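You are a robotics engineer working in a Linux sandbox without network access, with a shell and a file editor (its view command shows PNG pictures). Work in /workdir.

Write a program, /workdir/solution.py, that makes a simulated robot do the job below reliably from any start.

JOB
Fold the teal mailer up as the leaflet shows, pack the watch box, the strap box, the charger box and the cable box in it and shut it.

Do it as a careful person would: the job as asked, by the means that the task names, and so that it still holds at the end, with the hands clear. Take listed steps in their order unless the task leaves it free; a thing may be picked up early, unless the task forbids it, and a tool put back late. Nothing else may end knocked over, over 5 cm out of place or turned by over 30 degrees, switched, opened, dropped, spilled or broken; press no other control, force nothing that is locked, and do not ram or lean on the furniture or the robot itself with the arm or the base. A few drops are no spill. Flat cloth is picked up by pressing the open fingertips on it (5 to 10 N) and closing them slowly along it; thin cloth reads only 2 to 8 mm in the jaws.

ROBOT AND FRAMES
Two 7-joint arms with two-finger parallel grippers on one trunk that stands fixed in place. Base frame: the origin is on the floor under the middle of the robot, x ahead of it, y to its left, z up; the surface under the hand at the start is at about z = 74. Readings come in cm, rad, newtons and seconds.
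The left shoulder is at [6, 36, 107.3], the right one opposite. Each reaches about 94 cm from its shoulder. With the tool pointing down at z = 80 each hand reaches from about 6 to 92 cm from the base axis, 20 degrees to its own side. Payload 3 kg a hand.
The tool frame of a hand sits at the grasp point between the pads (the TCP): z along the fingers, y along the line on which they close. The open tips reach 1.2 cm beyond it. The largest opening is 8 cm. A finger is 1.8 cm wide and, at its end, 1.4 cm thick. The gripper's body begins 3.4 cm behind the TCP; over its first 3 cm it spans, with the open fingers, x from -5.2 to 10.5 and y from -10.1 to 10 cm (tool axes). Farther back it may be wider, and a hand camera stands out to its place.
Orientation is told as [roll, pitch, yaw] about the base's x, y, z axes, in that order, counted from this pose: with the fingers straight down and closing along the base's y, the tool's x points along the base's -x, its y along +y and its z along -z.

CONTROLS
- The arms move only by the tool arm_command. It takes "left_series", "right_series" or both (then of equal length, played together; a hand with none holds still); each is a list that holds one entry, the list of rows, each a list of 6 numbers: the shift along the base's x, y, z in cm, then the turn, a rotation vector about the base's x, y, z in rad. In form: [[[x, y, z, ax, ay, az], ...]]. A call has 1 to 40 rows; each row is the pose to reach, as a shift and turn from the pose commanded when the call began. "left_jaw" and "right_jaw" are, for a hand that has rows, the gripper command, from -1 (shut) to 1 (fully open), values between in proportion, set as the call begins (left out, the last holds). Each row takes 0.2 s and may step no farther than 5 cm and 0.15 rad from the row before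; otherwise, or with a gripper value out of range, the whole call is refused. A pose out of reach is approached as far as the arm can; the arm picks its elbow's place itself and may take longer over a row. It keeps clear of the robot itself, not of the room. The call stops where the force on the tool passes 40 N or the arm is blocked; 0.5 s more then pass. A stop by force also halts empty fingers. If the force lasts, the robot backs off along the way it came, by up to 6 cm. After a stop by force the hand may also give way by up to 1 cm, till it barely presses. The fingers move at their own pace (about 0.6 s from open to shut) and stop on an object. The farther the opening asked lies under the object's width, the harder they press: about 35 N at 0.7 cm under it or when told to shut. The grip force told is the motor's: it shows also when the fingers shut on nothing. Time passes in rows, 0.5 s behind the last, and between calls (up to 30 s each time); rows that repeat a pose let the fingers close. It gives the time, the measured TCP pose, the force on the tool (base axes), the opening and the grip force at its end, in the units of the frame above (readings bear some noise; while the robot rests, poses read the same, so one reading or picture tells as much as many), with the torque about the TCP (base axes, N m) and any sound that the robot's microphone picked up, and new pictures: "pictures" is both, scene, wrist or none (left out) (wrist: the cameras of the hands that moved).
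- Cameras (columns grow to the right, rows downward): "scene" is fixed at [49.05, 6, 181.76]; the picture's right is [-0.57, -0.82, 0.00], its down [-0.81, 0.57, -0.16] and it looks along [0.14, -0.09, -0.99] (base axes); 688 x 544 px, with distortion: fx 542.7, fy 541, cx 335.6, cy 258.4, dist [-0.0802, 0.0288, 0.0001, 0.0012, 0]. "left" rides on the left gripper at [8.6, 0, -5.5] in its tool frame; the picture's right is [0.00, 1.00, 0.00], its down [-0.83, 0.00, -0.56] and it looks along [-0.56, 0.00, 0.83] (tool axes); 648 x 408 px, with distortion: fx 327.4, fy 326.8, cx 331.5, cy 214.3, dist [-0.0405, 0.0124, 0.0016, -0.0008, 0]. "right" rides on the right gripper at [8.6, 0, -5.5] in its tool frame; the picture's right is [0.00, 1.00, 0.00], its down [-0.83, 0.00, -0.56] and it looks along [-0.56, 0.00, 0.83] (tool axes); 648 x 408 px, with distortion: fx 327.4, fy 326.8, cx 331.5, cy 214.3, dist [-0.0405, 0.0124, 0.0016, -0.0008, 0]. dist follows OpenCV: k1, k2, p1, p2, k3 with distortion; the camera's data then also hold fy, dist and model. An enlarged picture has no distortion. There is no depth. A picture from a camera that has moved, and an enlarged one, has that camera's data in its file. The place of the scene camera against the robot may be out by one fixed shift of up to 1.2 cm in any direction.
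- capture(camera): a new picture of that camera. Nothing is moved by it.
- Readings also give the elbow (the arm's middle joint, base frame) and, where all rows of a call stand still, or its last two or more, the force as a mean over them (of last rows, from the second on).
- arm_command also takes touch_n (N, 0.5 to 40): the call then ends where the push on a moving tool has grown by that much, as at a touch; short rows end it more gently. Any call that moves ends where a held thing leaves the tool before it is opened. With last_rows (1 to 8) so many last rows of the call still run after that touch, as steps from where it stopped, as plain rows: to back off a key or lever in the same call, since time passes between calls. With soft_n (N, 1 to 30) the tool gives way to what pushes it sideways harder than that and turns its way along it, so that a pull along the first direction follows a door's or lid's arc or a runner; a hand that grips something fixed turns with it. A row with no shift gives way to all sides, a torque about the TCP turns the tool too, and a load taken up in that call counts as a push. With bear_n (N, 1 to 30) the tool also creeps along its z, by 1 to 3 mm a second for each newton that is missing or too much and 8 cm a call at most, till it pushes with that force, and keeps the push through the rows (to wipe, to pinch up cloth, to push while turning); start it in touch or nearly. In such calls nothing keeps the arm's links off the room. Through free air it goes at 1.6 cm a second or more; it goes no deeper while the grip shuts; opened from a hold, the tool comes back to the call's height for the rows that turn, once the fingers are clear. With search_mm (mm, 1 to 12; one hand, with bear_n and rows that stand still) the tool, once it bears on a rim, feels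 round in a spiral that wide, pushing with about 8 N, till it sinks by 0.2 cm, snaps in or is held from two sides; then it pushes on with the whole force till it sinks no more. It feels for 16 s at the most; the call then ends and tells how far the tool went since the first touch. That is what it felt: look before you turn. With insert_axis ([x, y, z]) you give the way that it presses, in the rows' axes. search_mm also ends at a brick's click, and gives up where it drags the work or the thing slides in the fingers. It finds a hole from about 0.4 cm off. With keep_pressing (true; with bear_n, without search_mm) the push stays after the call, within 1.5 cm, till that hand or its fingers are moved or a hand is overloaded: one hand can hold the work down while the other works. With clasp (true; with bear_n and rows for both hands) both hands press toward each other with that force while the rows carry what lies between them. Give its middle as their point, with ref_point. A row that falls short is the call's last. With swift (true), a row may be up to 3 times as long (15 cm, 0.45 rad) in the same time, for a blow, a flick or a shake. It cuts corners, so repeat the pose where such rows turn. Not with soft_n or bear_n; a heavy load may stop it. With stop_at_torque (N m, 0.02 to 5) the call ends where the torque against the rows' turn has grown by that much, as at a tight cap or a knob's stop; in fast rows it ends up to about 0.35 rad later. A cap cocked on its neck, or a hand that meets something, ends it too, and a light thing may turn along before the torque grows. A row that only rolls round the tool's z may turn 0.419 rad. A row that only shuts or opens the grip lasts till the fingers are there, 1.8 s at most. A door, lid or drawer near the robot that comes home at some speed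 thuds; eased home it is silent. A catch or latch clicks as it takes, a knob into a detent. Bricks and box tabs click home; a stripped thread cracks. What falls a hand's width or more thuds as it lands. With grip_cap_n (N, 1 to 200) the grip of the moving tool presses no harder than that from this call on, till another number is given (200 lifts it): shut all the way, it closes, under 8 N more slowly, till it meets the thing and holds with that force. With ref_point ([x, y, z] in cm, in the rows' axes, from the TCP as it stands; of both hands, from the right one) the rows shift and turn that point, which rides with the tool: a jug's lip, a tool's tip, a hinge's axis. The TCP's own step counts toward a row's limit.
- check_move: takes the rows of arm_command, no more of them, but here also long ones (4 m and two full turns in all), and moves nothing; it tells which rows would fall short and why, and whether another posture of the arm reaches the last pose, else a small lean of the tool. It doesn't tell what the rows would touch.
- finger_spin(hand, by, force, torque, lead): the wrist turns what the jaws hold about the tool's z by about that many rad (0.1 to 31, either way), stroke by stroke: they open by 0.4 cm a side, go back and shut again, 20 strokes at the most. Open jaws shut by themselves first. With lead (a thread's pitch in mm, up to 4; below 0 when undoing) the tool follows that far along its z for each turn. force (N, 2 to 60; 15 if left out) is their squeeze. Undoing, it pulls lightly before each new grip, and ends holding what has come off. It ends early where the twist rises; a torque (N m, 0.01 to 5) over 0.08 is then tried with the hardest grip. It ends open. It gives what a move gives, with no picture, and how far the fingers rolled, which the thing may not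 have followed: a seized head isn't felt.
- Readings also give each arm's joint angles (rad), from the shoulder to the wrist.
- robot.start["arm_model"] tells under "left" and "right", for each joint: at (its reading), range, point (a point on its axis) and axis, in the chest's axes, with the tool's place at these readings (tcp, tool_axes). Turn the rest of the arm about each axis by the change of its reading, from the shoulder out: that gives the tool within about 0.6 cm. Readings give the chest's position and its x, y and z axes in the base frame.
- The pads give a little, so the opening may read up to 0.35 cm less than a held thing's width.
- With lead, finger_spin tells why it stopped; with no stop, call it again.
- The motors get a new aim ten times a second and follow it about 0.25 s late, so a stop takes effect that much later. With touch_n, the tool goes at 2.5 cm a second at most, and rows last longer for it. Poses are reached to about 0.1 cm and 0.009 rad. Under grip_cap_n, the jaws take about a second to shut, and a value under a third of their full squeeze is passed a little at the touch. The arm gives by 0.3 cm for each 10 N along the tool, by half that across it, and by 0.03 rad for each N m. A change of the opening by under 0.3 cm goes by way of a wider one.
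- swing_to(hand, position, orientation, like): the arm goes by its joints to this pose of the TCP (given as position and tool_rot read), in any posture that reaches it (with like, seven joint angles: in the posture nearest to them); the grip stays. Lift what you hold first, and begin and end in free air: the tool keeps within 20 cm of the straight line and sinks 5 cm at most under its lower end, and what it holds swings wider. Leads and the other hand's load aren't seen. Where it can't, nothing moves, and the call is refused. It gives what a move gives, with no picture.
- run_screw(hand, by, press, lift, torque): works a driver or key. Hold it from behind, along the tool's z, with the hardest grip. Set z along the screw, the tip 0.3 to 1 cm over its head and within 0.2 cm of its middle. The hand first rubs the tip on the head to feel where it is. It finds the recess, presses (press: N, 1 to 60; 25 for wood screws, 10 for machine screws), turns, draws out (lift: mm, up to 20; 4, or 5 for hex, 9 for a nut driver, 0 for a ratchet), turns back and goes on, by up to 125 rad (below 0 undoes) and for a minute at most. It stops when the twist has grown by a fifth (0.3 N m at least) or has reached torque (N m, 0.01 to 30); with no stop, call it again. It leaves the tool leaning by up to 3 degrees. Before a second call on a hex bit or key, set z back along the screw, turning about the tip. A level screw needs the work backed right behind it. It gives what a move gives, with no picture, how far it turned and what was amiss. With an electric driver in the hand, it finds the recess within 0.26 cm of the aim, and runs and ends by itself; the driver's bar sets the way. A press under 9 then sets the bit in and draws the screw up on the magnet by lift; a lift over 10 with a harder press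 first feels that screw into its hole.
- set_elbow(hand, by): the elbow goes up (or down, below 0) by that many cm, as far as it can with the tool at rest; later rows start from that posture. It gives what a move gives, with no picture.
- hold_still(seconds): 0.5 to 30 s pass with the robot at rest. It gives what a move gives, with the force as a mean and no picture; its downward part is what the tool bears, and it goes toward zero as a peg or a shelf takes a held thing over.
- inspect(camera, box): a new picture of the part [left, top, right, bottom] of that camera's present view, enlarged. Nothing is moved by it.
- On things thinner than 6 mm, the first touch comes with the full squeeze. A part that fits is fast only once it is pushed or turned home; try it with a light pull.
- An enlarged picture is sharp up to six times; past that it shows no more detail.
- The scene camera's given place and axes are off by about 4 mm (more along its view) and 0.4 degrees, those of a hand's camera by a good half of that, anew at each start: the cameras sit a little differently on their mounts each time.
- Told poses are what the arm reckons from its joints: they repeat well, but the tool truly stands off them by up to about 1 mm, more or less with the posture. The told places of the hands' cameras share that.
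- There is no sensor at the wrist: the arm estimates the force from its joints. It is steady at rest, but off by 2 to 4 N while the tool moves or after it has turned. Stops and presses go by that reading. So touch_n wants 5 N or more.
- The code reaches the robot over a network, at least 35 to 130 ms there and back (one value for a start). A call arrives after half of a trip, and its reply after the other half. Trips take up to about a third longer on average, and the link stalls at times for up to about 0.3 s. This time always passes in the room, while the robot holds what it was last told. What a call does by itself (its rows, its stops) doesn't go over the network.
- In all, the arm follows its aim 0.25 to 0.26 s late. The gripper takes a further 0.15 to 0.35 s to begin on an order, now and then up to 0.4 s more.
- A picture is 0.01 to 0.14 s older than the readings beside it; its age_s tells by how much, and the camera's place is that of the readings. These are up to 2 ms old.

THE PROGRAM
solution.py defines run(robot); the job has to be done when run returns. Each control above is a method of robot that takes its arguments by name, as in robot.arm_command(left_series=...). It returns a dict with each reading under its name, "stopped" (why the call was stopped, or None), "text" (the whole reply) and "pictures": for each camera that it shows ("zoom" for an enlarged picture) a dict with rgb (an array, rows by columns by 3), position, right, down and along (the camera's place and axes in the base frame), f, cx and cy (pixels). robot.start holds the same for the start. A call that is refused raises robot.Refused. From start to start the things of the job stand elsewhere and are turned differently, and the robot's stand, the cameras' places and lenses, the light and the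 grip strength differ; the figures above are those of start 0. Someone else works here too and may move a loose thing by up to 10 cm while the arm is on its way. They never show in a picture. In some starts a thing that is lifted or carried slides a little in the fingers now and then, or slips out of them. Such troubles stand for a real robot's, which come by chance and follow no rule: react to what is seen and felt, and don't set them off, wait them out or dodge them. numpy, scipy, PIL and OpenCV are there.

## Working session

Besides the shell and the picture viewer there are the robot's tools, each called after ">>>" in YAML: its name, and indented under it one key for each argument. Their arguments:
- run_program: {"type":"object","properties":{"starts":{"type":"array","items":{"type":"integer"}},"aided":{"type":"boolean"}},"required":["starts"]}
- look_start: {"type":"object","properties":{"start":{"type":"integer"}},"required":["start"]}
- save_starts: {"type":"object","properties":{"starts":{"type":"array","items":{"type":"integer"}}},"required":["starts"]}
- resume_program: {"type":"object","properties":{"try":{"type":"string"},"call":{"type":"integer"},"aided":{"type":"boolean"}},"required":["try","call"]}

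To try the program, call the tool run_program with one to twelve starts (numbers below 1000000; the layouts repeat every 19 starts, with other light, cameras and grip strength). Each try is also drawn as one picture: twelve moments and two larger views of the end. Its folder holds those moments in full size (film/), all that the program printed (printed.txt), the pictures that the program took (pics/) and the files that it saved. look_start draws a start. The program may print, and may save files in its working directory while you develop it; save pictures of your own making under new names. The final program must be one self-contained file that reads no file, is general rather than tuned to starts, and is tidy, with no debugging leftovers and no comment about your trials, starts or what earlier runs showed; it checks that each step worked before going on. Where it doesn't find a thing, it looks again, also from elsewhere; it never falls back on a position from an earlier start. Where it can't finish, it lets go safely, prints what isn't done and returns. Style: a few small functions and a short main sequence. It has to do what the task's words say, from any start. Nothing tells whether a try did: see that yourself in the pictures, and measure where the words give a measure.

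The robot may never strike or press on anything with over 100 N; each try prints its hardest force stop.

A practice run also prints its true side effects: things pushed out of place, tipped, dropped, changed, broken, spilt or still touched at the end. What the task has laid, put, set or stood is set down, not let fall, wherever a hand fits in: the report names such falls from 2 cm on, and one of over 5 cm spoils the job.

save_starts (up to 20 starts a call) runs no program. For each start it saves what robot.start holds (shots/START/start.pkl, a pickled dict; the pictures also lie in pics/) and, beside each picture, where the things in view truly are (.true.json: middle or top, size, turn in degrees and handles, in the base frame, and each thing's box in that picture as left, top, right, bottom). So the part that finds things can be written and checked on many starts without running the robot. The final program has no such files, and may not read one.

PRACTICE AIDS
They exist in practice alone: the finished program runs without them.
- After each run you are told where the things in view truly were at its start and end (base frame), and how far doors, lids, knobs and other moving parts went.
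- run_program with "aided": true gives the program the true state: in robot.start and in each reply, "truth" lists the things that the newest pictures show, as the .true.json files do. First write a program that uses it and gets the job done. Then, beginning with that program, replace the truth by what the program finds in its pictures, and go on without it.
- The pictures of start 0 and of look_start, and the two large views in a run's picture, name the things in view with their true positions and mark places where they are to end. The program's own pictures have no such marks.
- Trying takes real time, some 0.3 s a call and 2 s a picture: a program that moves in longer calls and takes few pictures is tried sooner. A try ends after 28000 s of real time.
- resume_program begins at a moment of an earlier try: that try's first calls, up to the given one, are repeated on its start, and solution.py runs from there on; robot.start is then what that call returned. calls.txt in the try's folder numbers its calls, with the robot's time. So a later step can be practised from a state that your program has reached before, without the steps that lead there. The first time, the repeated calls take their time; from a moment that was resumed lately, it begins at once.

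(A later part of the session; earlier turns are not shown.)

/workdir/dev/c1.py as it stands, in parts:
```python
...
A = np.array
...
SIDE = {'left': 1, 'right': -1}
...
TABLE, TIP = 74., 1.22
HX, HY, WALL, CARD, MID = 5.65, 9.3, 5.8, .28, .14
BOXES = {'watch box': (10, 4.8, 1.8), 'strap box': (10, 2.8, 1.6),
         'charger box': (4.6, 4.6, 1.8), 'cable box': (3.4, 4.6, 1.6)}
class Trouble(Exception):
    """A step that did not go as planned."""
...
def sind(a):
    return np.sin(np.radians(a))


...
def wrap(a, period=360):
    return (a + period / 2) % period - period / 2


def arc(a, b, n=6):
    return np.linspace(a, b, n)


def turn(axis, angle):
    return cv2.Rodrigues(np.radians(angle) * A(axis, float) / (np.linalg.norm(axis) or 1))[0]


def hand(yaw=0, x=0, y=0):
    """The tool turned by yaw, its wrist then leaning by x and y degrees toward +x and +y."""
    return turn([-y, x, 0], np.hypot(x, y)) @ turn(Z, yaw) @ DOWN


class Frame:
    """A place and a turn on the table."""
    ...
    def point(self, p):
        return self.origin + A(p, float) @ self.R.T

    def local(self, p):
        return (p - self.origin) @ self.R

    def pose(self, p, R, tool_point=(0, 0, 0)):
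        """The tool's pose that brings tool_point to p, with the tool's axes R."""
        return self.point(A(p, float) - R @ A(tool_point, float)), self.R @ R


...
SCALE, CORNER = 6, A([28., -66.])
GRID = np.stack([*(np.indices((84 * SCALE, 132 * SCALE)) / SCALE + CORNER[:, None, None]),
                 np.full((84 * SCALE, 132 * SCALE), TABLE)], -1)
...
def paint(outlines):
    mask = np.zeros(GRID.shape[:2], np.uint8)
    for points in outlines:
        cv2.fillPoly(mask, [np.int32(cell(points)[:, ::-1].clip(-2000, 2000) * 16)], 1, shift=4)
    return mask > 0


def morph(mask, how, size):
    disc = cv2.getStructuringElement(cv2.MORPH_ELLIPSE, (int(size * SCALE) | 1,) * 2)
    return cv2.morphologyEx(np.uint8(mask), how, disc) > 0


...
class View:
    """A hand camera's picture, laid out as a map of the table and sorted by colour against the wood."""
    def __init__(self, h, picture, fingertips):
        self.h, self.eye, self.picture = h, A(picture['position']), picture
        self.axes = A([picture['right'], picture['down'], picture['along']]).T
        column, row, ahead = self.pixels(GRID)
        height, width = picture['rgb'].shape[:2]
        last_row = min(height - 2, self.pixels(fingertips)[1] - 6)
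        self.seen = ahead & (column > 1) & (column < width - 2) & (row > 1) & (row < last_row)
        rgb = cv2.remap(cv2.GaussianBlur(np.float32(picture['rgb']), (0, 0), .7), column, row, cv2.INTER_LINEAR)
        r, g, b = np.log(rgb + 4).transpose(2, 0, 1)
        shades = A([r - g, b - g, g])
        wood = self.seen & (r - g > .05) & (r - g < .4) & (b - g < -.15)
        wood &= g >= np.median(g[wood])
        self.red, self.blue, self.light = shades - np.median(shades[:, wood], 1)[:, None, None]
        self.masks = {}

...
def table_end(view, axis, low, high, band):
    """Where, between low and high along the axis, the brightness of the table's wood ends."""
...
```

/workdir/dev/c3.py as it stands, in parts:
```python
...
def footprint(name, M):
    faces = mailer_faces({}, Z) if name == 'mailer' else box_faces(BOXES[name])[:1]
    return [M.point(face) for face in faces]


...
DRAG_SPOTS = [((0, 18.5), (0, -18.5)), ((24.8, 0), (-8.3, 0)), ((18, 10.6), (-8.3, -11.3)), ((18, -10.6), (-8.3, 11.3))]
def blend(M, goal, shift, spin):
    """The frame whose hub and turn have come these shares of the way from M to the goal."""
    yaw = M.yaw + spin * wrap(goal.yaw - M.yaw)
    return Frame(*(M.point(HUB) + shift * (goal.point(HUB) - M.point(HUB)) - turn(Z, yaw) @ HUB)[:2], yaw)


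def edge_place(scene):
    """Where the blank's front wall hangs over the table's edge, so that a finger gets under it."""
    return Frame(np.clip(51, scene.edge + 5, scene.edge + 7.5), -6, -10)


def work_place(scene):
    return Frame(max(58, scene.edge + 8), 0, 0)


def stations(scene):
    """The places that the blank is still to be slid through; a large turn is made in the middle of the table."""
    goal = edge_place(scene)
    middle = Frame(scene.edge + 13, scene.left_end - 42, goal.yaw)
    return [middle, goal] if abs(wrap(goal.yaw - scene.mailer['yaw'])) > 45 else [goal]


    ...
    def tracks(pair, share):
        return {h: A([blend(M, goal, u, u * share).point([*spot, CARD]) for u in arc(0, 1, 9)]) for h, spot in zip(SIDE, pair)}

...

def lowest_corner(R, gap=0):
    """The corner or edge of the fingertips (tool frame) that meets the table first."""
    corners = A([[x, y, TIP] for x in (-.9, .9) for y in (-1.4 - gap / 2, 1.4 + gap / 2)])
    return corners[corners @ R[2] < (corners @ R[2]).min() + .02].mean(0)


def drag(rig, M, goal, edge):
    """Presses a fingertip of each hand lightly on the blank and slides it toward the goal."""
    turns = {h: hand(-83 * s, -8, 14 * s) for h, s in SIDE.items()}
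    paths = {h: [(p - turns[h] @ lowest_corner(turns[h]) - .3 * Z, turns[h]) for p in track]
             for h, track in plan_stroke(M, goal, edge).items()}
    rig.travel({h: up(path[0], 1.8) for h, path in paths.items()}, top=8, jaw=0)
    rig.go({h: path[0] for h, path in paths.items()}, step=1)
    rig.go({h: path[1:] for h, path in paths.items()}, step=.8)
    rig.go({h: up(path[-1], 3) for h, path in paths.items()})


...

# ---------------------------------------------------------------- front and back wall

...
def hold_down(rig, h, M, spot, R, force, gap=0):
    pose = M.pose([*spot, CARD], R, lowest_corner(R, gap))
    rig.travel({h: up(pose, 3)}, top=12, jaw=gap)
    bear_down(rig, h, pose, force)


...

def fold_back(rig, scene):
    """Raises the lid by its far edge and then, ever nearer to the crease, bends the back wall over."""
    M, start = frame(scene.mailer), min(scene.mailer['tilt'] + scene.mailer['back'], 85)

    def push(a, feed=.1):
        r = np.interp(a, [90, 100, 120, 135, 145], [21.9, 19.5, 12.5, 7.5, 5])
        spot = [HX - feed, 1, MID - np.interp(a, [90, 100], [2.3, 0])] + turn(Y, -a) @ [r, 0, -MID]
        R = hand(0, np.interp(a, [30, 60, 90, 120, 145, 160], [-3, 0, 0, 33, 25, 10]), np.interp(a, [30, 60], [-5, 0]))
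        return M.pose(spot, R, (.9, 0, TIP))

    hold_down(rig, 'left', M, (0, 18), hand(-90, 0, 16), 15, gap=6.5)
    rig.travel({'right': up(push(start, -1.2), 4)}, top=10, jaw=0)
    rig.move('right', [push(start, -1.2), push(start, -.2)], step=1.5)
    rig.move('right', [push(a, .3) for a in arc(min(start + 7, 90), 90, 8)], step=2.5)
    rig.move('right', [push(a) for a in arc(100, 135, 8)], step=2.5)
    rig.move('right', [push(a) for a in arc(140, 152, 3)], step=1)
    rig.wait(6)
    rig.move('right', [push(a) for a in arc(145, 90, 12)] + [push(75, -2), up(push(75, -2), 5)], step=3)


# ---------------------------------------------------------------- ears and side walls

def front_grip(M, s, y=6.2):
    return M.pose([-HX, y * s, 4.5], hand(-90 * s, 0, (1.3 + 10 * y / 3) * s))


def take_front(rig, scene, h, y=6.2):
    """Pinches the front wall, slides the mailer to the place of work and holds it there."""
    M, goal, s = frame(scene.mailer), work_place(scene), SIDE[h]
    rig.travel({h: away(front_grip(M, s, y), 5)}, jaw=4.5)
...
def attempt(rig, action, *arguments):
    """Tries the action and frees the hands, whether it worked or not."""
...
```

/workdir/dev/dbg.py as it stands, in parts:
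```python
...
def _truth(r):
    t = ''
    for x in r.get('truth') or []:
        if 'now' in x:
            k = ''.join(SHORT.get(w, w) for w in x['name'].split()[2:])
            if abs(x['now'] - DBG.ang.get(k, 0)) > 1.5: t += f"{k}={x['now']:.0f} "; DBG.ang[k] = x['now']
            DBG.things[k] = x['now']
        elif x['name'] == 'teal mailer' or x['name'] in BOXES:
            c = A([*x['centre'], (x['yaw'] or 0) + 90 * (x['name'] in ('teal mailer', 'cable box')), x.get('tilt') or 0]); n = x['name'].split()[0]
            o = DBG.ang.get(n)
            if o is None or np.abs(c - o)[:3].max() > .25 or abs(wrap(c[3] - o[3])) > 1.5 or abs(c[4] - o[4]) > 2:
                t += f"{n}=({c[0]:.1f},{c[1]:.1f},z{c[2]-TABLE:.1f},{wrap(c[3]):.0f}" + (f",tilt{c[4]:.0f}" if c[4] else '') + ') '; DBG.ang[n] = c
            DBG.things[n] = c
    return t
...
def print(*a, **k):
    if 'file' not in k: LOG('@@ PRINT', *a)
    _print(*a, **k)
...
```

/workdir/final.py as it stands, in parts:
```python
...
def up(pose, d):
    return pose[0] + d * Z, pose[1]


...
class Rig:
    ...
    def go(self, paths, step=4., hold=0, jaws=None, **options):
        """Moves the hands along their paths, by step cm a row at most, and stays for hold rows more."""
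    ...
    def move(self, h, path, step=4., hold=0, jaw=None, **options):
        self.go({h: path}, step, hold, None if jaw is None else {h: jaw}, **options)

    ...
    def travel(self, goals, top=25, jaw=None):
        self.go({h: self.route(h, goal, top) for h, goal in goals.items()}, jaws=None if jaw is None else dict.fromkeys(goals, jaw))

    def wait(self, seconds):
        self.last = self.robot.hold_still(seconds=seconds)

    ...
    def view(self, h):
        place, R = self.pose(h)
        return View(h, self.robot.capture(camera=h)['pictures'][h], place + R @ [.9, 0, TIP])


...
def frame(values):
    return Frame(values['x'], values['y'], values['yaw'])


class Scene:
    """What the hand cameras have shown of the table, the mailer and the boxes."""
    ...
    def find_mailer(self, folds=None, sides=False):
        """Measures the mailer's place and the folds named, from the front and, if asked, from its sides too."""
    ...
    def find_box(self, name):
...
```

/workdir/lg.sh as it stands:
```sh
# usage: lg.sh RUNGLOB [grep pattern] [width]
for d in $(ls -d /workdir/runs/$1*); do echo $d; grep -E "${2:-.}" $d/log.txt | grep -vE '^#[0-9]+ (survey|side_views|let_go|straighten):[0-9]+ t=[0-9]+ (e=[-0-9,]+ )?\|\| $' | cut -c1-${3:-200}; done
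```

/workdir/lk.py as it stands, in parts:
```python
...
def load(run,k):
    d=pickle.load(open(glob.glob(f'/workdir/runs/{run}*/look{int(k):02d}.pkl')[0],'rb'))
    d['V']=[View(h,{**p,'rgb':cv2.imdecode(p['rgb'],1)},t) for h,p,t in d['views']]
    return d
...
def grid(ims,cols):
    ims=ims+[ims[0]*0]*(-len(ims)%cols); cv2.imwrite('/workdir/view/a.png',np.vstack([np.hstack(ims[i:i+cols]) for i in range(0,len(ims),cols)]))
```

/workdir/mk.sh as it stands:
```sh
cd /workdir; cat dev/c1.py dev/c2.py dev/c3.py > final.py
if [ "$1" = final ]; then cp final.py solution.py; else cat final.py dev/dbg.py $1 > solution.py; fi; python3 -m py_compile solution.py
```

```bash
cd /workdir; sh lg.sh 056_start13 . 330 | tail -n +33 | cut -c1-250; sh lg.sh 056_start10 '@@ (look|box[0-9]|table|PRINT)|fold_back|SHORT|STOP|pick|set_down|park' 200; grep '@@ table' runs/056_start17/log.txt
```

```text
#53 fold_front:707 t=133 L p=[-11.83,3.04,-1.55] F=[-6,2,1] || teal=(51.3,-6.1,z0.1,-10) 
#54 fold_front:708 t=136 L p=[-8.62,3.04,5.25] F=[-4,-2,-4] || f=70 
#55 fold_front:709 t=138 L p=[-3.7,3.04,4.07] F=[-4,0,6] || f=137 LfE=-4 Lout=0 RfE=-4 Rout=0 
#56 fold_front:710 t=144 || LfE=-7 RfE=-7 
#57 fold_front:711 t=147 L p=[-11.14,3.03,10.37] F=[1,0,0] || f=81 RfE=-1 LfE=-1 
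#59 let_go:388 t=152 || teal=(51.4,-6.2,z1.4,-10,tilt13) 
@@ look6 #67 (51.3,-6.1,-10.0) err=(-0.10,0.12,0.0) front=83 tilt=13 back=0 miss=0.00 1.1s
#68 hold_down:671 t=173 L p=[-0.06,17.62,4.69] F=[-1,2,4] w=6.47 e=33,-35 || 
#69 bear_down:665 t=175 L p=[0.08,17.48,2.0] F=[-1,0,3] w=6.47 || teal=(51.3,-6.1,z0.2,-10,tilt1) 
#70 bear_down:666 t=177 L p=[0.08,17.51,1.7] F=[-4,3,14] w=6.47 || 
#71 fold_back:725 t=182 R p=[28.94,0.98,8.01] F=[0,0,3] || 
#72 fold_back:726 t=184 R p=[28.13,0.95,4.06] F=[2,2,2] || 
#73 fold_back:727 t=187 R p=[6.68,1.22,20.94] F=[2,1,3] || teal=(51.0,-6.1,z0.2,-11) tuck=4 lid=30 b=68 
#74 fold_back:728 t=190 R p=[2.53,1.15,7.42] F=[5,-5,32] || lid=104 b=76 tuck=-9 f=91 
#75 fold_back:729 t=191 R p=[3.24,0.9,7.29] F=[4,-1,6] w=1.39 STOP:stopped in row 2 (right hand): the force on the tool passed its limit at 44 N (the reading || lid=111 b=67 tuck=-2 f=82 
@@ PRINT fold_back: a move was stopped (stopped in row 2 (right hand): the force on the tool passed its limit at 44 N (the readings are from after the stop); the commanded pose is now the measured one)
#76 let_go:388 t=194 || lid=58 f=81 b=43 
@@ look7 #83 (51.0,-5.9,-10.9) err=(0.09,0.07,0.1) back=45 tilt=2 lid=57 front=84 miss=0.04 1.3s
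#84 hold_down:671 t=214 L p=[0.01,17.53,4.66] F=[-1,1,3] w=6.47 e=40,-32 || 
#85 bear_down:665 t=215 L p=[0.01,17.6,1.91] F=[0,2,2] w=6.47 || 
#86 bear_down:666 t=217 L p=[0.03,17.6,1.71] F=[-5,2,15] w=6.47 || 
#87 fold_back:725 t=222 R p=[9.41,-7.91,9.59] F=[2,0,1] STOP:stopped in row 20 (left hand): the force on the tool passed its limit at 40 N (the reading || teal=(60.5,-2.5,z0.2,-6) lid=53 tuck=5 b=29 
@@ PRINT fold_back: a move was stopped (stopped in row 20 (left hand): the force on the tool passed its limit at 40 N (the readings are from after the stop); the commanded pose is now the measured one)
#88 let_go:388 t=224 || lid=50 
#89 let_go:388 t=227 || b=32 
@@ look8 #97 (60.7,-2.4,-6.5) err=(0.07,0.11,0.5) back=32 tilt=2 lid=53 front=81 miss=0.03 6.3s
#98 hold_down:671 t=253 L p=[-0.16,17.58,4.72] F=[0,0,2] w=6.47 e=36,-35 || 
#99 bear_down:665 t=254 L p=[-0.09,17.56,1.95] F=[0,0,2] w=6.47 || 
#100 bear_down:666 t=256 L p=[-0.09,17.58,1.71] F=[-3,1,14] w=6.47 || 
#101 fold_back:725 t=262 R p=[18.85,-4.7,10.0] F=[0,0,2] SHORT('1.2', '0.0') right hand out of reach, approached as far as the arm can: row 22 (row 22: the arm is stretched; short by 1.2 cm and 0.0 rad)[[33.22, 35.7, 125.39], [36.6, -24.7, 106.79]] |
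@@ PRINT fold_back: a place was out of reach
#102 let_go:388 t=264 R p=[18.4,-5.04,23.03] F=[1,0,1] SHORT('2.3', '0.0') right hand out of reach, approached as far as the arm can: row 7 (row 7: the arm is stretched; short by 2.3 cm and 0.0 rad)[[33.22, 35.7, 125.39], [36.39, -24.71, 111.39]] || 
#103 let_go:388 t=267 || b=26 
#104 side_views:428 t=269 L p=[-0.03,18.38,27.83] F=[0,1,2] w=7.95 R p=[18.4,-5.07,24.0] F=[1,0,2] w=8.0 SHORT('1.9', '0.0') right hand out of reach, approached as far as the arm can: row 2 (row 2: the arm is stretched; short by 1.9 cm and 0.0 rad)[[
@@ PRINT Stopped, as a place was out of reach. Not done: folding the mailer, packing the strap box, packing the cable box, packing the charger box, packing the watch box, shutting the mailer.
@@ END real 438s {'teal': [63.4, -2.2, 74.2, 2.0, 0.0], 'watch': [64.2, 32.9, 74.9, 147.0, 0.0], 'strap': [76.7, 32.1, 74.8, 120.0, 0.0], 'charger': [56.8, -39.5, 74.9, 136.0, 0.0], 'cable': [77.9, -34.1, 74.8, 30.0, 0.0], 'LfE': -1, 'Lin': 0, 'Ltop'
/workdir/runs/056_start10
@@ look1 #3 (61.0,4.8,-5.4) err=(0.27,-0.25,-0.4)  miss=0.00 1.3s
@@ table edge=43.8 left=46.3
#4 pick:505 t=9 R p=[-6.91,-32.73,13.06] F=[-2,-1,0] w=6.8 || 
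@@ box2 charger box (50.7,-26.9,72.9) err=(0.04,-0.35,-1.1)
#6 pick:511 t=11 R p=[-7.09,-32.83,4.51] F=[-2,-2,0] w=6.8 || 
#7 pick:512 t=12 R p=[-7.16,-32.86,2.07] F=[-2,-2,0] w=6.8 || 
#8 pick:513 t=14 R p=[-7.15,-32.87,2.08] F=[-2,-1,2] w=4.51 || charger=(50.6,-27.0,z0.9,163) 
#9 pick:515 t=15 R p=[-7.11,-32.8,5.04] F=[-2,-1,-2] w=4.51 || charger=(50.7,-26.9,z3.9,163) 
#10 park:547 t=18 R p=[12.16,-33.98,5.06] F=[-2,1,-1] w=4.51 || charger=(69.7,-29.9,z3.9,-180) 
#11 set_down:524 t=20 R p=[12.14,-34.01,2.16] F=[-1,-1,0] w=4.51 || charger=(69.7,-29.9,z1.0,-180) 
#12 set_down:527 t=21 R p=[12.14,-34.01,2.15] F=[-2,0,0] w=5.1 || 
#13 set_down:528 t=23 R p=[12.14,-33.99,9.11] F=[-1,-1,0] w=5.1 || 
@@ look3 #17 (61.1,4.9,-5.4) err=(0.35,-0.19,-0.4)  miss=0.00 0.9s
@@ look4 #28 (52.6,-4.8,-7.1) err=(0.22,-0.17,-0.1)  miss=0.00 2.2s
@@ look5 #39 (51.4,-5.8,-9.0) err=(0.24,-0.06,-0.0)  miss=0.00 1.0s
@@ look6 #45 (51.1,-5.7,-9.3) err=(-0.07,-0.01,-0.3)  miss=0.00 1.9s
@@ look7 #62 (51.2,-5.7,-9.7) err=(-0.16,-0.01,-0.7) tilt=13 back=-0 miss=0.00 0.9s
@@ look8 #81 (51.4,-5.8,-10.4) err=(-0.21,0.03,-0.4) front=84 tilt=13 back=-0 miss=0.00 1.2s
#85 fold_back:725 t=206 R p=[29.04,0.7,8.05] F=[-1,-1,-1] || 
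#86 fold_back:726 t=207 R p=[28.0,0.76,4.06] F=[0,-1,-1] || 
#87 fold_back:727 t=211 R p=[6.5,1.02,21.0] F=[0,-2,0] || tuck=4 lid=25 b=72 
#88 fold_back:728 t=213 R p=[2.24,1.01,6.72] F=[1,-2,12] || lid=121 b=59 tuck=-13 f=83 
#89 fold_back:729 t=215 R p=[2.24,1.07,4.61] F=[-11,-6,28] || lid=140 tuck=-19 LlidW=-6 f=44 
#90 fold_back:730 t=221 || lid=144 b=55 LlidW=-20 
#91 fold_back:731 t=225 R p=[14.13,0.91,25.22] F=[-2,-1,-1] || LlidW=-6 tuck=-7 f=64 lid=89 b=43 
@@ look9 #98 (51.5,-5.8,-10.1) err=(-0.07,0.04,-0.1) back=43 tilt=-0 lid=81 front=69 miss=0.05 1.3s
#102 fold_back:725 t=252 R p=[9.32,-8.27,9.89] F=[0,1,-2] STOP:stopped in row 19 (left hand): the force on the tool passed its limit at 40 N (the reading || teal=(55.2,-5.4,z0.2,-2) lid=63 tuck=2 b=22
@@ PRINT fold_back: a move was stopped (stopped in row 19 (left hand): the force on the tool passed its limit at 40 N (the readings are from after the stop); the commanded pose is now the measured one
@@ look10 #112 (55.7,-5.5,-2.3) err=(0.09,-0.09,-0.3) back=27 tilt=-0 lid=72 front=68 miss=0.09 1.2s
#116 fold_back:725 t=285 R p=[8.24,-7.85,9.76] F=[1,2,-2] STOP:stopped in row 22 (left hand): the force on the tool passed its limit at 40 N (the reading || teal=(66.3,-1.6,z0.2,5) charger=(71.0,-30.9
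@@ PRINT fold_back: a move was stopped (stopped in row 22 (left hand): the force on the tool passed its limit at 40 N (the readings are from after the stop); the commanded pose is now the measured one
@@ look11 #124 (66.6,-1.6,4.8) err=(0.05,-0.11,-0.2) back=29 tilt=3 lid=70 front=67 miss=0.13 6.1s
@@ PRINT Stopped, as fold_back did not work. Not done: folding the mailer, packing the strap box, packing the cable box, packing the charger box, packing the watch box, shutting the mailer.
@@ table edge=43.8 left=51.7
```

```bash
cd /workdir; for r in 033 034 035 036 037 038; do echo $r; grep -E '^#[0-9]+ (edge|90|135|152|1[0-9][0-9]|held|back|hold) ' runs/$r*/log.txt | head -8 | sed -e 's/, /,/g' | cut -c1-170; done; grep -n "def back_pose" -A 22 runs/037*/solution.py
```

```text
033
#4 hold t=93.9 L p=[4.68,17.52,1.74] F=[-1,1,12] || M=51.6,-6.0,-11
#7 edge t=100.4 R p=[28.1,-0.93,3.83] F=[7,-3,2] || M=51.2,-5.8,-12
#8 90 t=103.8 R p=[7.81,-0.91,20.93] F=[2,1,4] || tuck=4 lid=12 b=78 M=50.1,-5.2,-16
#9 147 t=106.4 R p=[-8.95,-2.4,11.91] F=[2,1,3] || lid=14 M=50.1,-5.2,-16
#10 held t=113.0 || LbE=-3 M=50.1,-5.2,-16
#11 back t=116.4 R p=[15.73,-0.18,25.0] F=[0,-1,1] || LbE=-1 tuck=2 lid=3 M=50.1,-5.2,-16
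#24 held t=149.5 || M=60.1,0.1,0
#25 back t=151.8 R p=[0.85,-9.7,7.51] F=[0,0,0] w=2.44 || M=60.1,0.1,0
034
#4 hold t=93.9 L p=[-0.01,17.47,1.7] F=[-3,2,17] w=6.47 || M=51.6,-6.0,-11
#7 edge t=100.4 R p=[28.1,2.84,3.46] F=[6,-1,2] || M=51.5,-6.0,-11
#8 90 t=103.8 R p=[6.48,3.02,20.89] F=[2,0,3] || tuck=3 lid=10 b=83 M=51.2,-5.9,-12
#9 156 t=106.8 R p=[-11.65,2.72,9.24] F=[2,1,2] || LbE=-3 lid=26 M=51.2,-5.9,-12
#10 held t=113.4 || LbE=-5 M=51.2,-5.9,-12
#11 back t=117.0 R p=[14.41,3.19,24.7] F=[0,1,2] || LbE=-1 tuck=2 lid=12 b=80 M=51.2,-5.9,-12
#23 held t=150.6 || M=60.2,0.1,0
#24 back t=152.8 R p=[1.03,-8.91,7.98] F=[0,0,1] w=4.03 || M=60.1,0.0,0
035
036
#4 hold t=93.9 L p=[0.02,17.43,1.7] F=[-4,2,16] w=6.47 || f=81 b=13 M=51.6,-6.0,-11
#7 edge t=100.3 R p=[28.13,2.95,3.87] F=[2,-1,1] || M=51.6,-6.0,-11
#8 90 t=103.8 R p=[6.64,2.91,21.36] F=[2,1,3] || tuck=4 lid=11 b=82 M=51.4,-5.9,-11
#9 153 t=106.6 R p=[-2.1,2.89,6.45] F=[2,-1,13] || lid=26 LbE=-4 b=139 tuck=1 M=51.5,-5.9,-11
#10 held t=113.2 || lid=22 f=78 LbE=-12 b=142 M=51.5,-5.9,-11
#11 back t=116.6 R p=[14.49,2.86,25.17] F=[1,0,1] || LbE=-1 lid=11 b=83 M=51.5,-5.9,-11
#23 held t=149.8 || M=60.1,0.2,1
#24 back t=152.0 R p=[1.25,-9.17,8.12] F=[0,-1,0] w=4.03 || M=60.1,0.1,0
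037
#4 hold t=93.9 L p=[-0.01,17.47,1.7] F=[-3,2,17] w=6.47 || f=81 b=13 M=51.6,-6.0,-11
#7 edge t=100.4 R p=[28.11,2.01,3.86] F=[2,-1,1] || M=51.6,-6.0,-11
#8 90 t=103.8 R p=[6.61,1.97,20.95] F=[2,1,3] || tuck=4 lid=11 b=82 M=51.4,-5.9,-11
#9 135 t=106.4 R p=[1.96,1.94,6.2] F=[2,1,4] || b=134 lid=4 tuck=1 M=51.4,-5.9,-11
#10 150 t=107.8 R p=[3.06,2.04,4.27] F=[6,0,18] || b=141 LbE=-7 lid=2 M=51.4,-5.9,-11
#11 163 t=109.1 R p=[2.74,2.08,4.06] F=[9,0,29] || b=146 LbE=-18 M=51.4,-5.9,-11
#12 held t=115.7 || b=156 lid=-2 LbE=-58 f=76 M=51.4,-5.9,-11
#13 back t=119.7 R p=[14.64,2.23,25.12] F=[1,0,1] || LbE=-27 lid=1 b=92 M=51.3,-5.9,-12
038
#6 held t=153.8 || M=60.1,0.0,0
#7 back t=156.0 R p=[1.14,-9.15,8.17] F=[1,1,0] w=4.03 || M=60.1,0.0,0
#10 held t=167.9 || M=60.1,0.0,0
#11 back t=169.9 R p=[-3.35,-12.63,8.42] F=[1,0,1] || RfE=76 M=60.1,0.0,0
#16 edge t=175.0 R p=[0.0,-22.74,2.39] F=[0,-5,2] || Rout=2 RbE=-27 M=60.2,0.5,0 tilt3
#19 90 t=180.0 R p=[-0.17,-10.97,11.26] F=[1,-1,2] || M=60.3,0.1,0
263:def back_pose(M, a, feed=.1):
264-    """The right finger behind the back wall or lid when they stand at angle a."""
265-    along, normal = A([cosd(a), 0, sind(a)]), A([-sind(a), 0, cosd(a)])
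266-    r = np.interp(a, [90, 100, 120, 135, 145], [21.9, 19.5, 12.5, 7.5, 5])
267-    spot = [HX, 2, MID] + r * along - MID * normal - feed * X - np.interp(a, [90, 100], [2.3, 0]) * Z
268-    R = hand(0, np.interp(a, [90, 120, 145, 160], [0, 33, 25, 10]))
269-    return M.pose(spot, R, (.9, 0, TIP))
270-
271-
272-def fold_back(g, M):
273-    hold_down(g, 'left', M, (0, 18), hand(-90, 0, 16), force=15, gap=6.5)
274-    let_go(g, 'right')
275-    push = lambda a, feed=.1: back_pose(M, a, feed)
276-    g.travel(top=10, right=up(push(13, -1.2), 5))
277-    g.move('right', [push(13, -1.2), push(13, -.2)], step=1.5, tag='edge')
278-    g.move('right', [push(a, .3) for a in arc(20, 90, 8)], step=2.5, tag='90')
279-    g.move('right', [push(a) for a in arc(100, 135, 8)], step=2.5, tag='135')
280-    g.move('right', [push(a) for a in arc(140, 150, 3)], step=1, tag='150')
281-    g.move('right', [push(a) for a in arc(155, 163, 3)], step=1, tag='163')
282-    g.still(6, 'held')
283-    g.move('right', [push(a) for a in arc(155, 90, 14)] + [push(75, -2), up(push(75, -2), 5)], step=3, tag='back')
284-    let_go(g, 'left')
285-
```

```bash
cd /workdir
python3 - <<'E'
s=open('dev/c3.py').read()
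a=s.index("def fold_back("); b=s.index("# ---------------------------------------------------------------- ears")
s=s[:a]+'''def fold_back(rig, scene):
    """Raises the lid by its far edge and then, ever nearer to the crease, bends the back wall over.

    The lid's own crease must stay stiff. So the finger slides up the edge as it lifts, which keeps the lid
    from buckling, and it begins its way down the lid while it eases off.
    """
    M, start = frame(scene.mailer), np.clip(scene.mailer['tilt'] + scene.mailer['back'], 9, 80)

    def lift(a, feed=0):
        R = hand(0, *np.interp(a, [30, 60], [1, 0]) * A([-2, -5]))
        edge = [HX - feed, 1, MID] + turn(Y, -a) @ [21.93, 0, -MID]
        return M.pose(edge, R, (.9, 0, TIP - np.interp(a, [13, 45, 90], [3, 1.7, 1.3])))

    def push(a, r, lean):
        return M.pose([HX, 1, MID] + turn(Y, -a) @ [r, 0, -MID], hand(0, lean), (.9, 0, TIP))

    hold_down(rig, 'left', M, (0, 18), hand(-90, 0, 16), 15, gap=6.5)
    rig.travel({'right': up(lift(start, -1.2), 3)}, top=22 * sind(start) + 5, jaw=0)
    rig.move('right', [lift(start, -1.2), lift(start, .1)], step=1.5)
    rig.move('right', [lift(a, .1) for a in arc(start, 90, 12)[1:]], step=2)
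    rig.move('right', [push(99, 20.7, 3), push(108, 20.8, 8), push(118, 20.9, 15)], step=2)
    rig.move('right', [push(108, 18, 30), push(103, 14, 45)], step=2)
    rig.move('right', [push(112, 11, 45), push(122, 8, 42), push(135, 5.5, 30)], step=2)
    rig.move('right', [push(145, 5, 25), push(152, 5, 18)], step=1)
    rig.wait(6)
    rig.move('right', [push(135, 6.5, 30), push(120, 11, 35), push(105, 17, 20), push(90, 20, 3), lift(72, -1), up(lift(72, -1), 4)], step=3)


'''+s[b:]
a=s.index("def stations("); b=s.index("def lowest_corner(")
s=s[:a]+'''def tracks(M, goal, spots):
    """The ways that the two pressed spots take from M to the goal."""
    return {h: A([blend(M, goal, u, u).point([*spot, CARD]) for u in arc(0, 1, 9)]) for h, spot in zip(SIDE, spots)}


def next_stroke(scene, M):
    """The goal and the spots to press for the longest stroke toward the edge; large turns are made in the middle of the table."""
    goal = edge_place(scene)
    if abs(wrap(goal.yaw - M.yaw)) > 45:
        goal = Frame(scene.edge + 13, scene.left_end - 43, goal.yaw)

    def worth(share, spots):
        left, right = tracks(M, blend(M, goal, 1, share), spots).values()
        room = min(left[:, 0].min() - scene.edge - 2, right[:, 0].min() - scene.edge - 2, (left - right)[:, 1].min() - 22,
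                   77 - np.hypot(*(left[:, :2] - [6, 36]).T).max(), 77 - np.hypot(*(right[:, :2] - [6, -36]).T).max())
        return 10 * min(room, 0) + 10 * share + .1 * room

    share, spots = max(((share, spots[::way]) for spots in DRAG_SPOTS for way in (1, -1) for share in arc(.1, 1, 10)), key=lambda s: worth(*s))
    return blend(M, goal, 1, share), spots


def at_edge(scene, M):
    x, y, _ = edge_place(scene).local(M.origin)
    return -1.2 < x < .7 and abs(y) < 2 and abs(wrap(M.yaw - edge_place(scene).yaw)) < 4


def lane(scene):
    """The part of the table that the blank and the fingers will need."""
    places, work = [frame(scene.mailer)], work_place(scene)
    while not at_edge(scene, places[-1]) and len(places) < 9:
        places.append(next_stroke(scene, places[-1])[0])
    sweep = [blend(a, b, u, u) for a, b in zip(places, places[1:] + [work]) for u in arc(0, 1, 8)]
    hands = work.point([(-12, 18, 0), (24, 18, 0), (24, -18, 0), (-12, -18, 0)])
    return morph(paint([face for M in sweep for face in footprint('mailer', M)] + [hands]), cv2.MORPH_DILATE, 6)


'''+s[b:]
a=s.index("def drag("); b=s.index("# ---------------------------------------------------------------- front and back")
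s=s[:a]+'''def drag(rig, scene):
    """Presses a fingertip of each hand lightly on the blank and slides it one stroke on."""
    M, turns = frame(scene.mailer), {h: hand(-83 * s, -8, 14 * s) for h, s in SIDE.items()}
    paths = {h: [(p - turns[h] @ lowest_corner(turns[h]) - .3 * Z, turns[h]) for p in track]
             for h, track in tracks(M, *next_stroke(scene, M)).items()}
    rig.travel({h: up(path[0], 1.8) for h, path in paths.items()}, top=12, jaw=0)
    rig.go({h: path[0] for h, path in paths.items()}, step=1)
    rig.go({h: path[1:] for h, path in paths.items()}, step=.8)
    rig.go({h: up(path[-1], 3) for h, path in paths.items()}, step=2)
    rig.go({h: up(path[-1], 24) for h, path in paths.items()})


def bring_to_edge(rig, scene):
    """Clears the way and slides the blank until its front wall hangs over the table's edge."""
    for _ in range(16):
        way = lane(scene)
        blocking = [name for name in BOXES if (paint(footprint(name, scene.find_box(name))) & way).sum() > 2 * SCALE ** 2]
        if blocking:
            attempt(rig, park, rig, scene, blocking[0], way)
        elif at_edge(scene, frame(scene.mailer)):
            return
        else:
            attempt(rig, drag, rig, scene)
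        scene.find_mailer()
    raise Trouble('the blank did not come to the edge of the table')


'''+s[b:]
open('dev/c3.py','w').write(s)
E
sh mk.sh; cat > /tmp/p.py <<'E'
import sys; sys.path.insert(0,'/workdir')
from lk import *
import json,time
ims=[]
for i in range(19):
    d=pickle.load(open(f'/workdir/shots/{i}/start.pkl','rb')); T={}
    for f in glob.glob(f'/workdir/shots/{i}/pics/*.true.json'): T.update({t['name']:t for t in json.load(open(f))['things']})
    p=d['pictures']['scene']; v=View('left',p,A(p['position'])+A(p['along'])*10+A(p['down'])*6)
    S=Scene(None); S.edge=table_end(v,0,39,56,(-30,34)); S.left_end=table_end(v,1,30,62,(S.edge+2,S.edge+50))
    t=T['teal mailer']; S.mailer=dict(x=t['centre'][0],y=t['centre'][1],yaw=t['yaw']+90)
    B={n:Frame(*T[n]['centre'][:2],T[n]['yaw']+90*(n=='cable box')) for n in BOXES}
    t0=time.time(); way=lane(S); s=f'{i} edge {S.edge:.1f} left {S.left_end:.1f} {time.time()-t0:.1f}s '
    im=np.zeros((*way.shape,3),np.uint8); table=(GRID[...,0]>S.edge+1)&(GRID[...,0]<S.edge+40)&(GRID[...,1]<S.left_end-1)&(GRID[...,1]>S.left_end-85)
    im[table]=(80,120,160); im[way]//=2; im[way]+=40; im[paint(footprint('mailer',frame(S.mailer)))]=(140,140,30)
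    for n in BOXES:
        fp=paint(footprint(n,B[n])); im[fp]=255
        if (fp&way).sum()>2*36:
            length,width,_=BOXES[n]; room=np.ones((int((length+2)*SCALE),int((width+4)*SCALE)))
            bare=table&~paint([f for m in BOXES if m!=n for f in footprint(m,B[m])])
            spots=GRID[(cv2.erode(np.uint8(bare&~way),room)>0)&(GRID[...,1]*B[n].origin[1]>0)]
            if not len(spots): s+=f'{n[:2]}:NONE '; continue
            x,y,_=spots[np.argmin(np.linalg.norm(spots-B[n].origin,axis=1))]; B[n]=Frame(x,y,0); s+=f'{n[:2]}:{x:.0f},{y:.0f} '; im[paint(footprint(n,B[n]))]=(0,0,255)
    M=frame(S.mailer); s+='| '
    while not at_edge(S,M) and len(s)<200: M=next_stroke(S,M)[0]; s+=f'{wrap(M.yaw):.0f} '
    print(s); ims.append(cv2.putText(cv2.resize(np.ascontiguousarray(im[:420][::-1,::-1]),None,fx=.4,fy=.4),str(i),(2,20),0,.7,(0,255,255),2))
grid(ims,5)
E
python3 /tmp/p.py
```

```text
0 edge 44.3 left 46.8 0.1s ca:58,-34 | -10 
1 edge 44.0 left 37.2 0.2s wa:53,29 ch:64,-43 ca:48,-38 | -127 -45 -17 -10 
2 edge 44.7 left 47.7 0.2s ca:75,-27 | 42 -10 -10 
3 edge 49.5 left 42.0 0.4s wa:60,29 | -154 -96 -53 -23 -22 -20 -19 -19 -18 -17 -10 
4 edge 44.3 left 47.2 0.2s wa:62,34 st:75,32 ch:59,-33 | 90 10 -10 
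5 edge 43.5 left 46.2 0.1s wa:63,34 st:75,32 ch:77,-26 | -10 -10 
6 edge 44.2 left 43.7 0.1s | -10 
7 edge 44.7 left 43.3 0.1s ca:62,-33 | -10 
8 edge 43.7 left 47.3 0.1s ch:61,-32 ca:77,-25 | -10 
9 edge 43.7 left 46.8 0.2s ch:80,-25 | -145 -91 -10 -10 
10 edge 43.5 left 47.3 0.1s ch:69,-30 | -10 
11 edge 43.2 left 42.5 0.1s wa:50,29 st:77,24 | -10 
12 edge 44.8 left 48.0 0.1s ch:79,-25 | -10 
13 edge 43.7 left 42.2 0.1s | -10 
14 edge 44.8 left 47.7 0.1s ch:61,-32 | -10 
15 edge 43.8 left 51.7 0.1s ch:76,-27 ca:81,-25 | -10 
16 edge 44.2 left 43.0 0.1s wa:60,29 | -10 
17 edge 43.2 left 52.0 0.2s wa:61,45 ch:77,-26 ca:NONE | -93 -10 -10 
18 edge 43.8 left 46.7 0.1s ca:77,-25 | -10 
```

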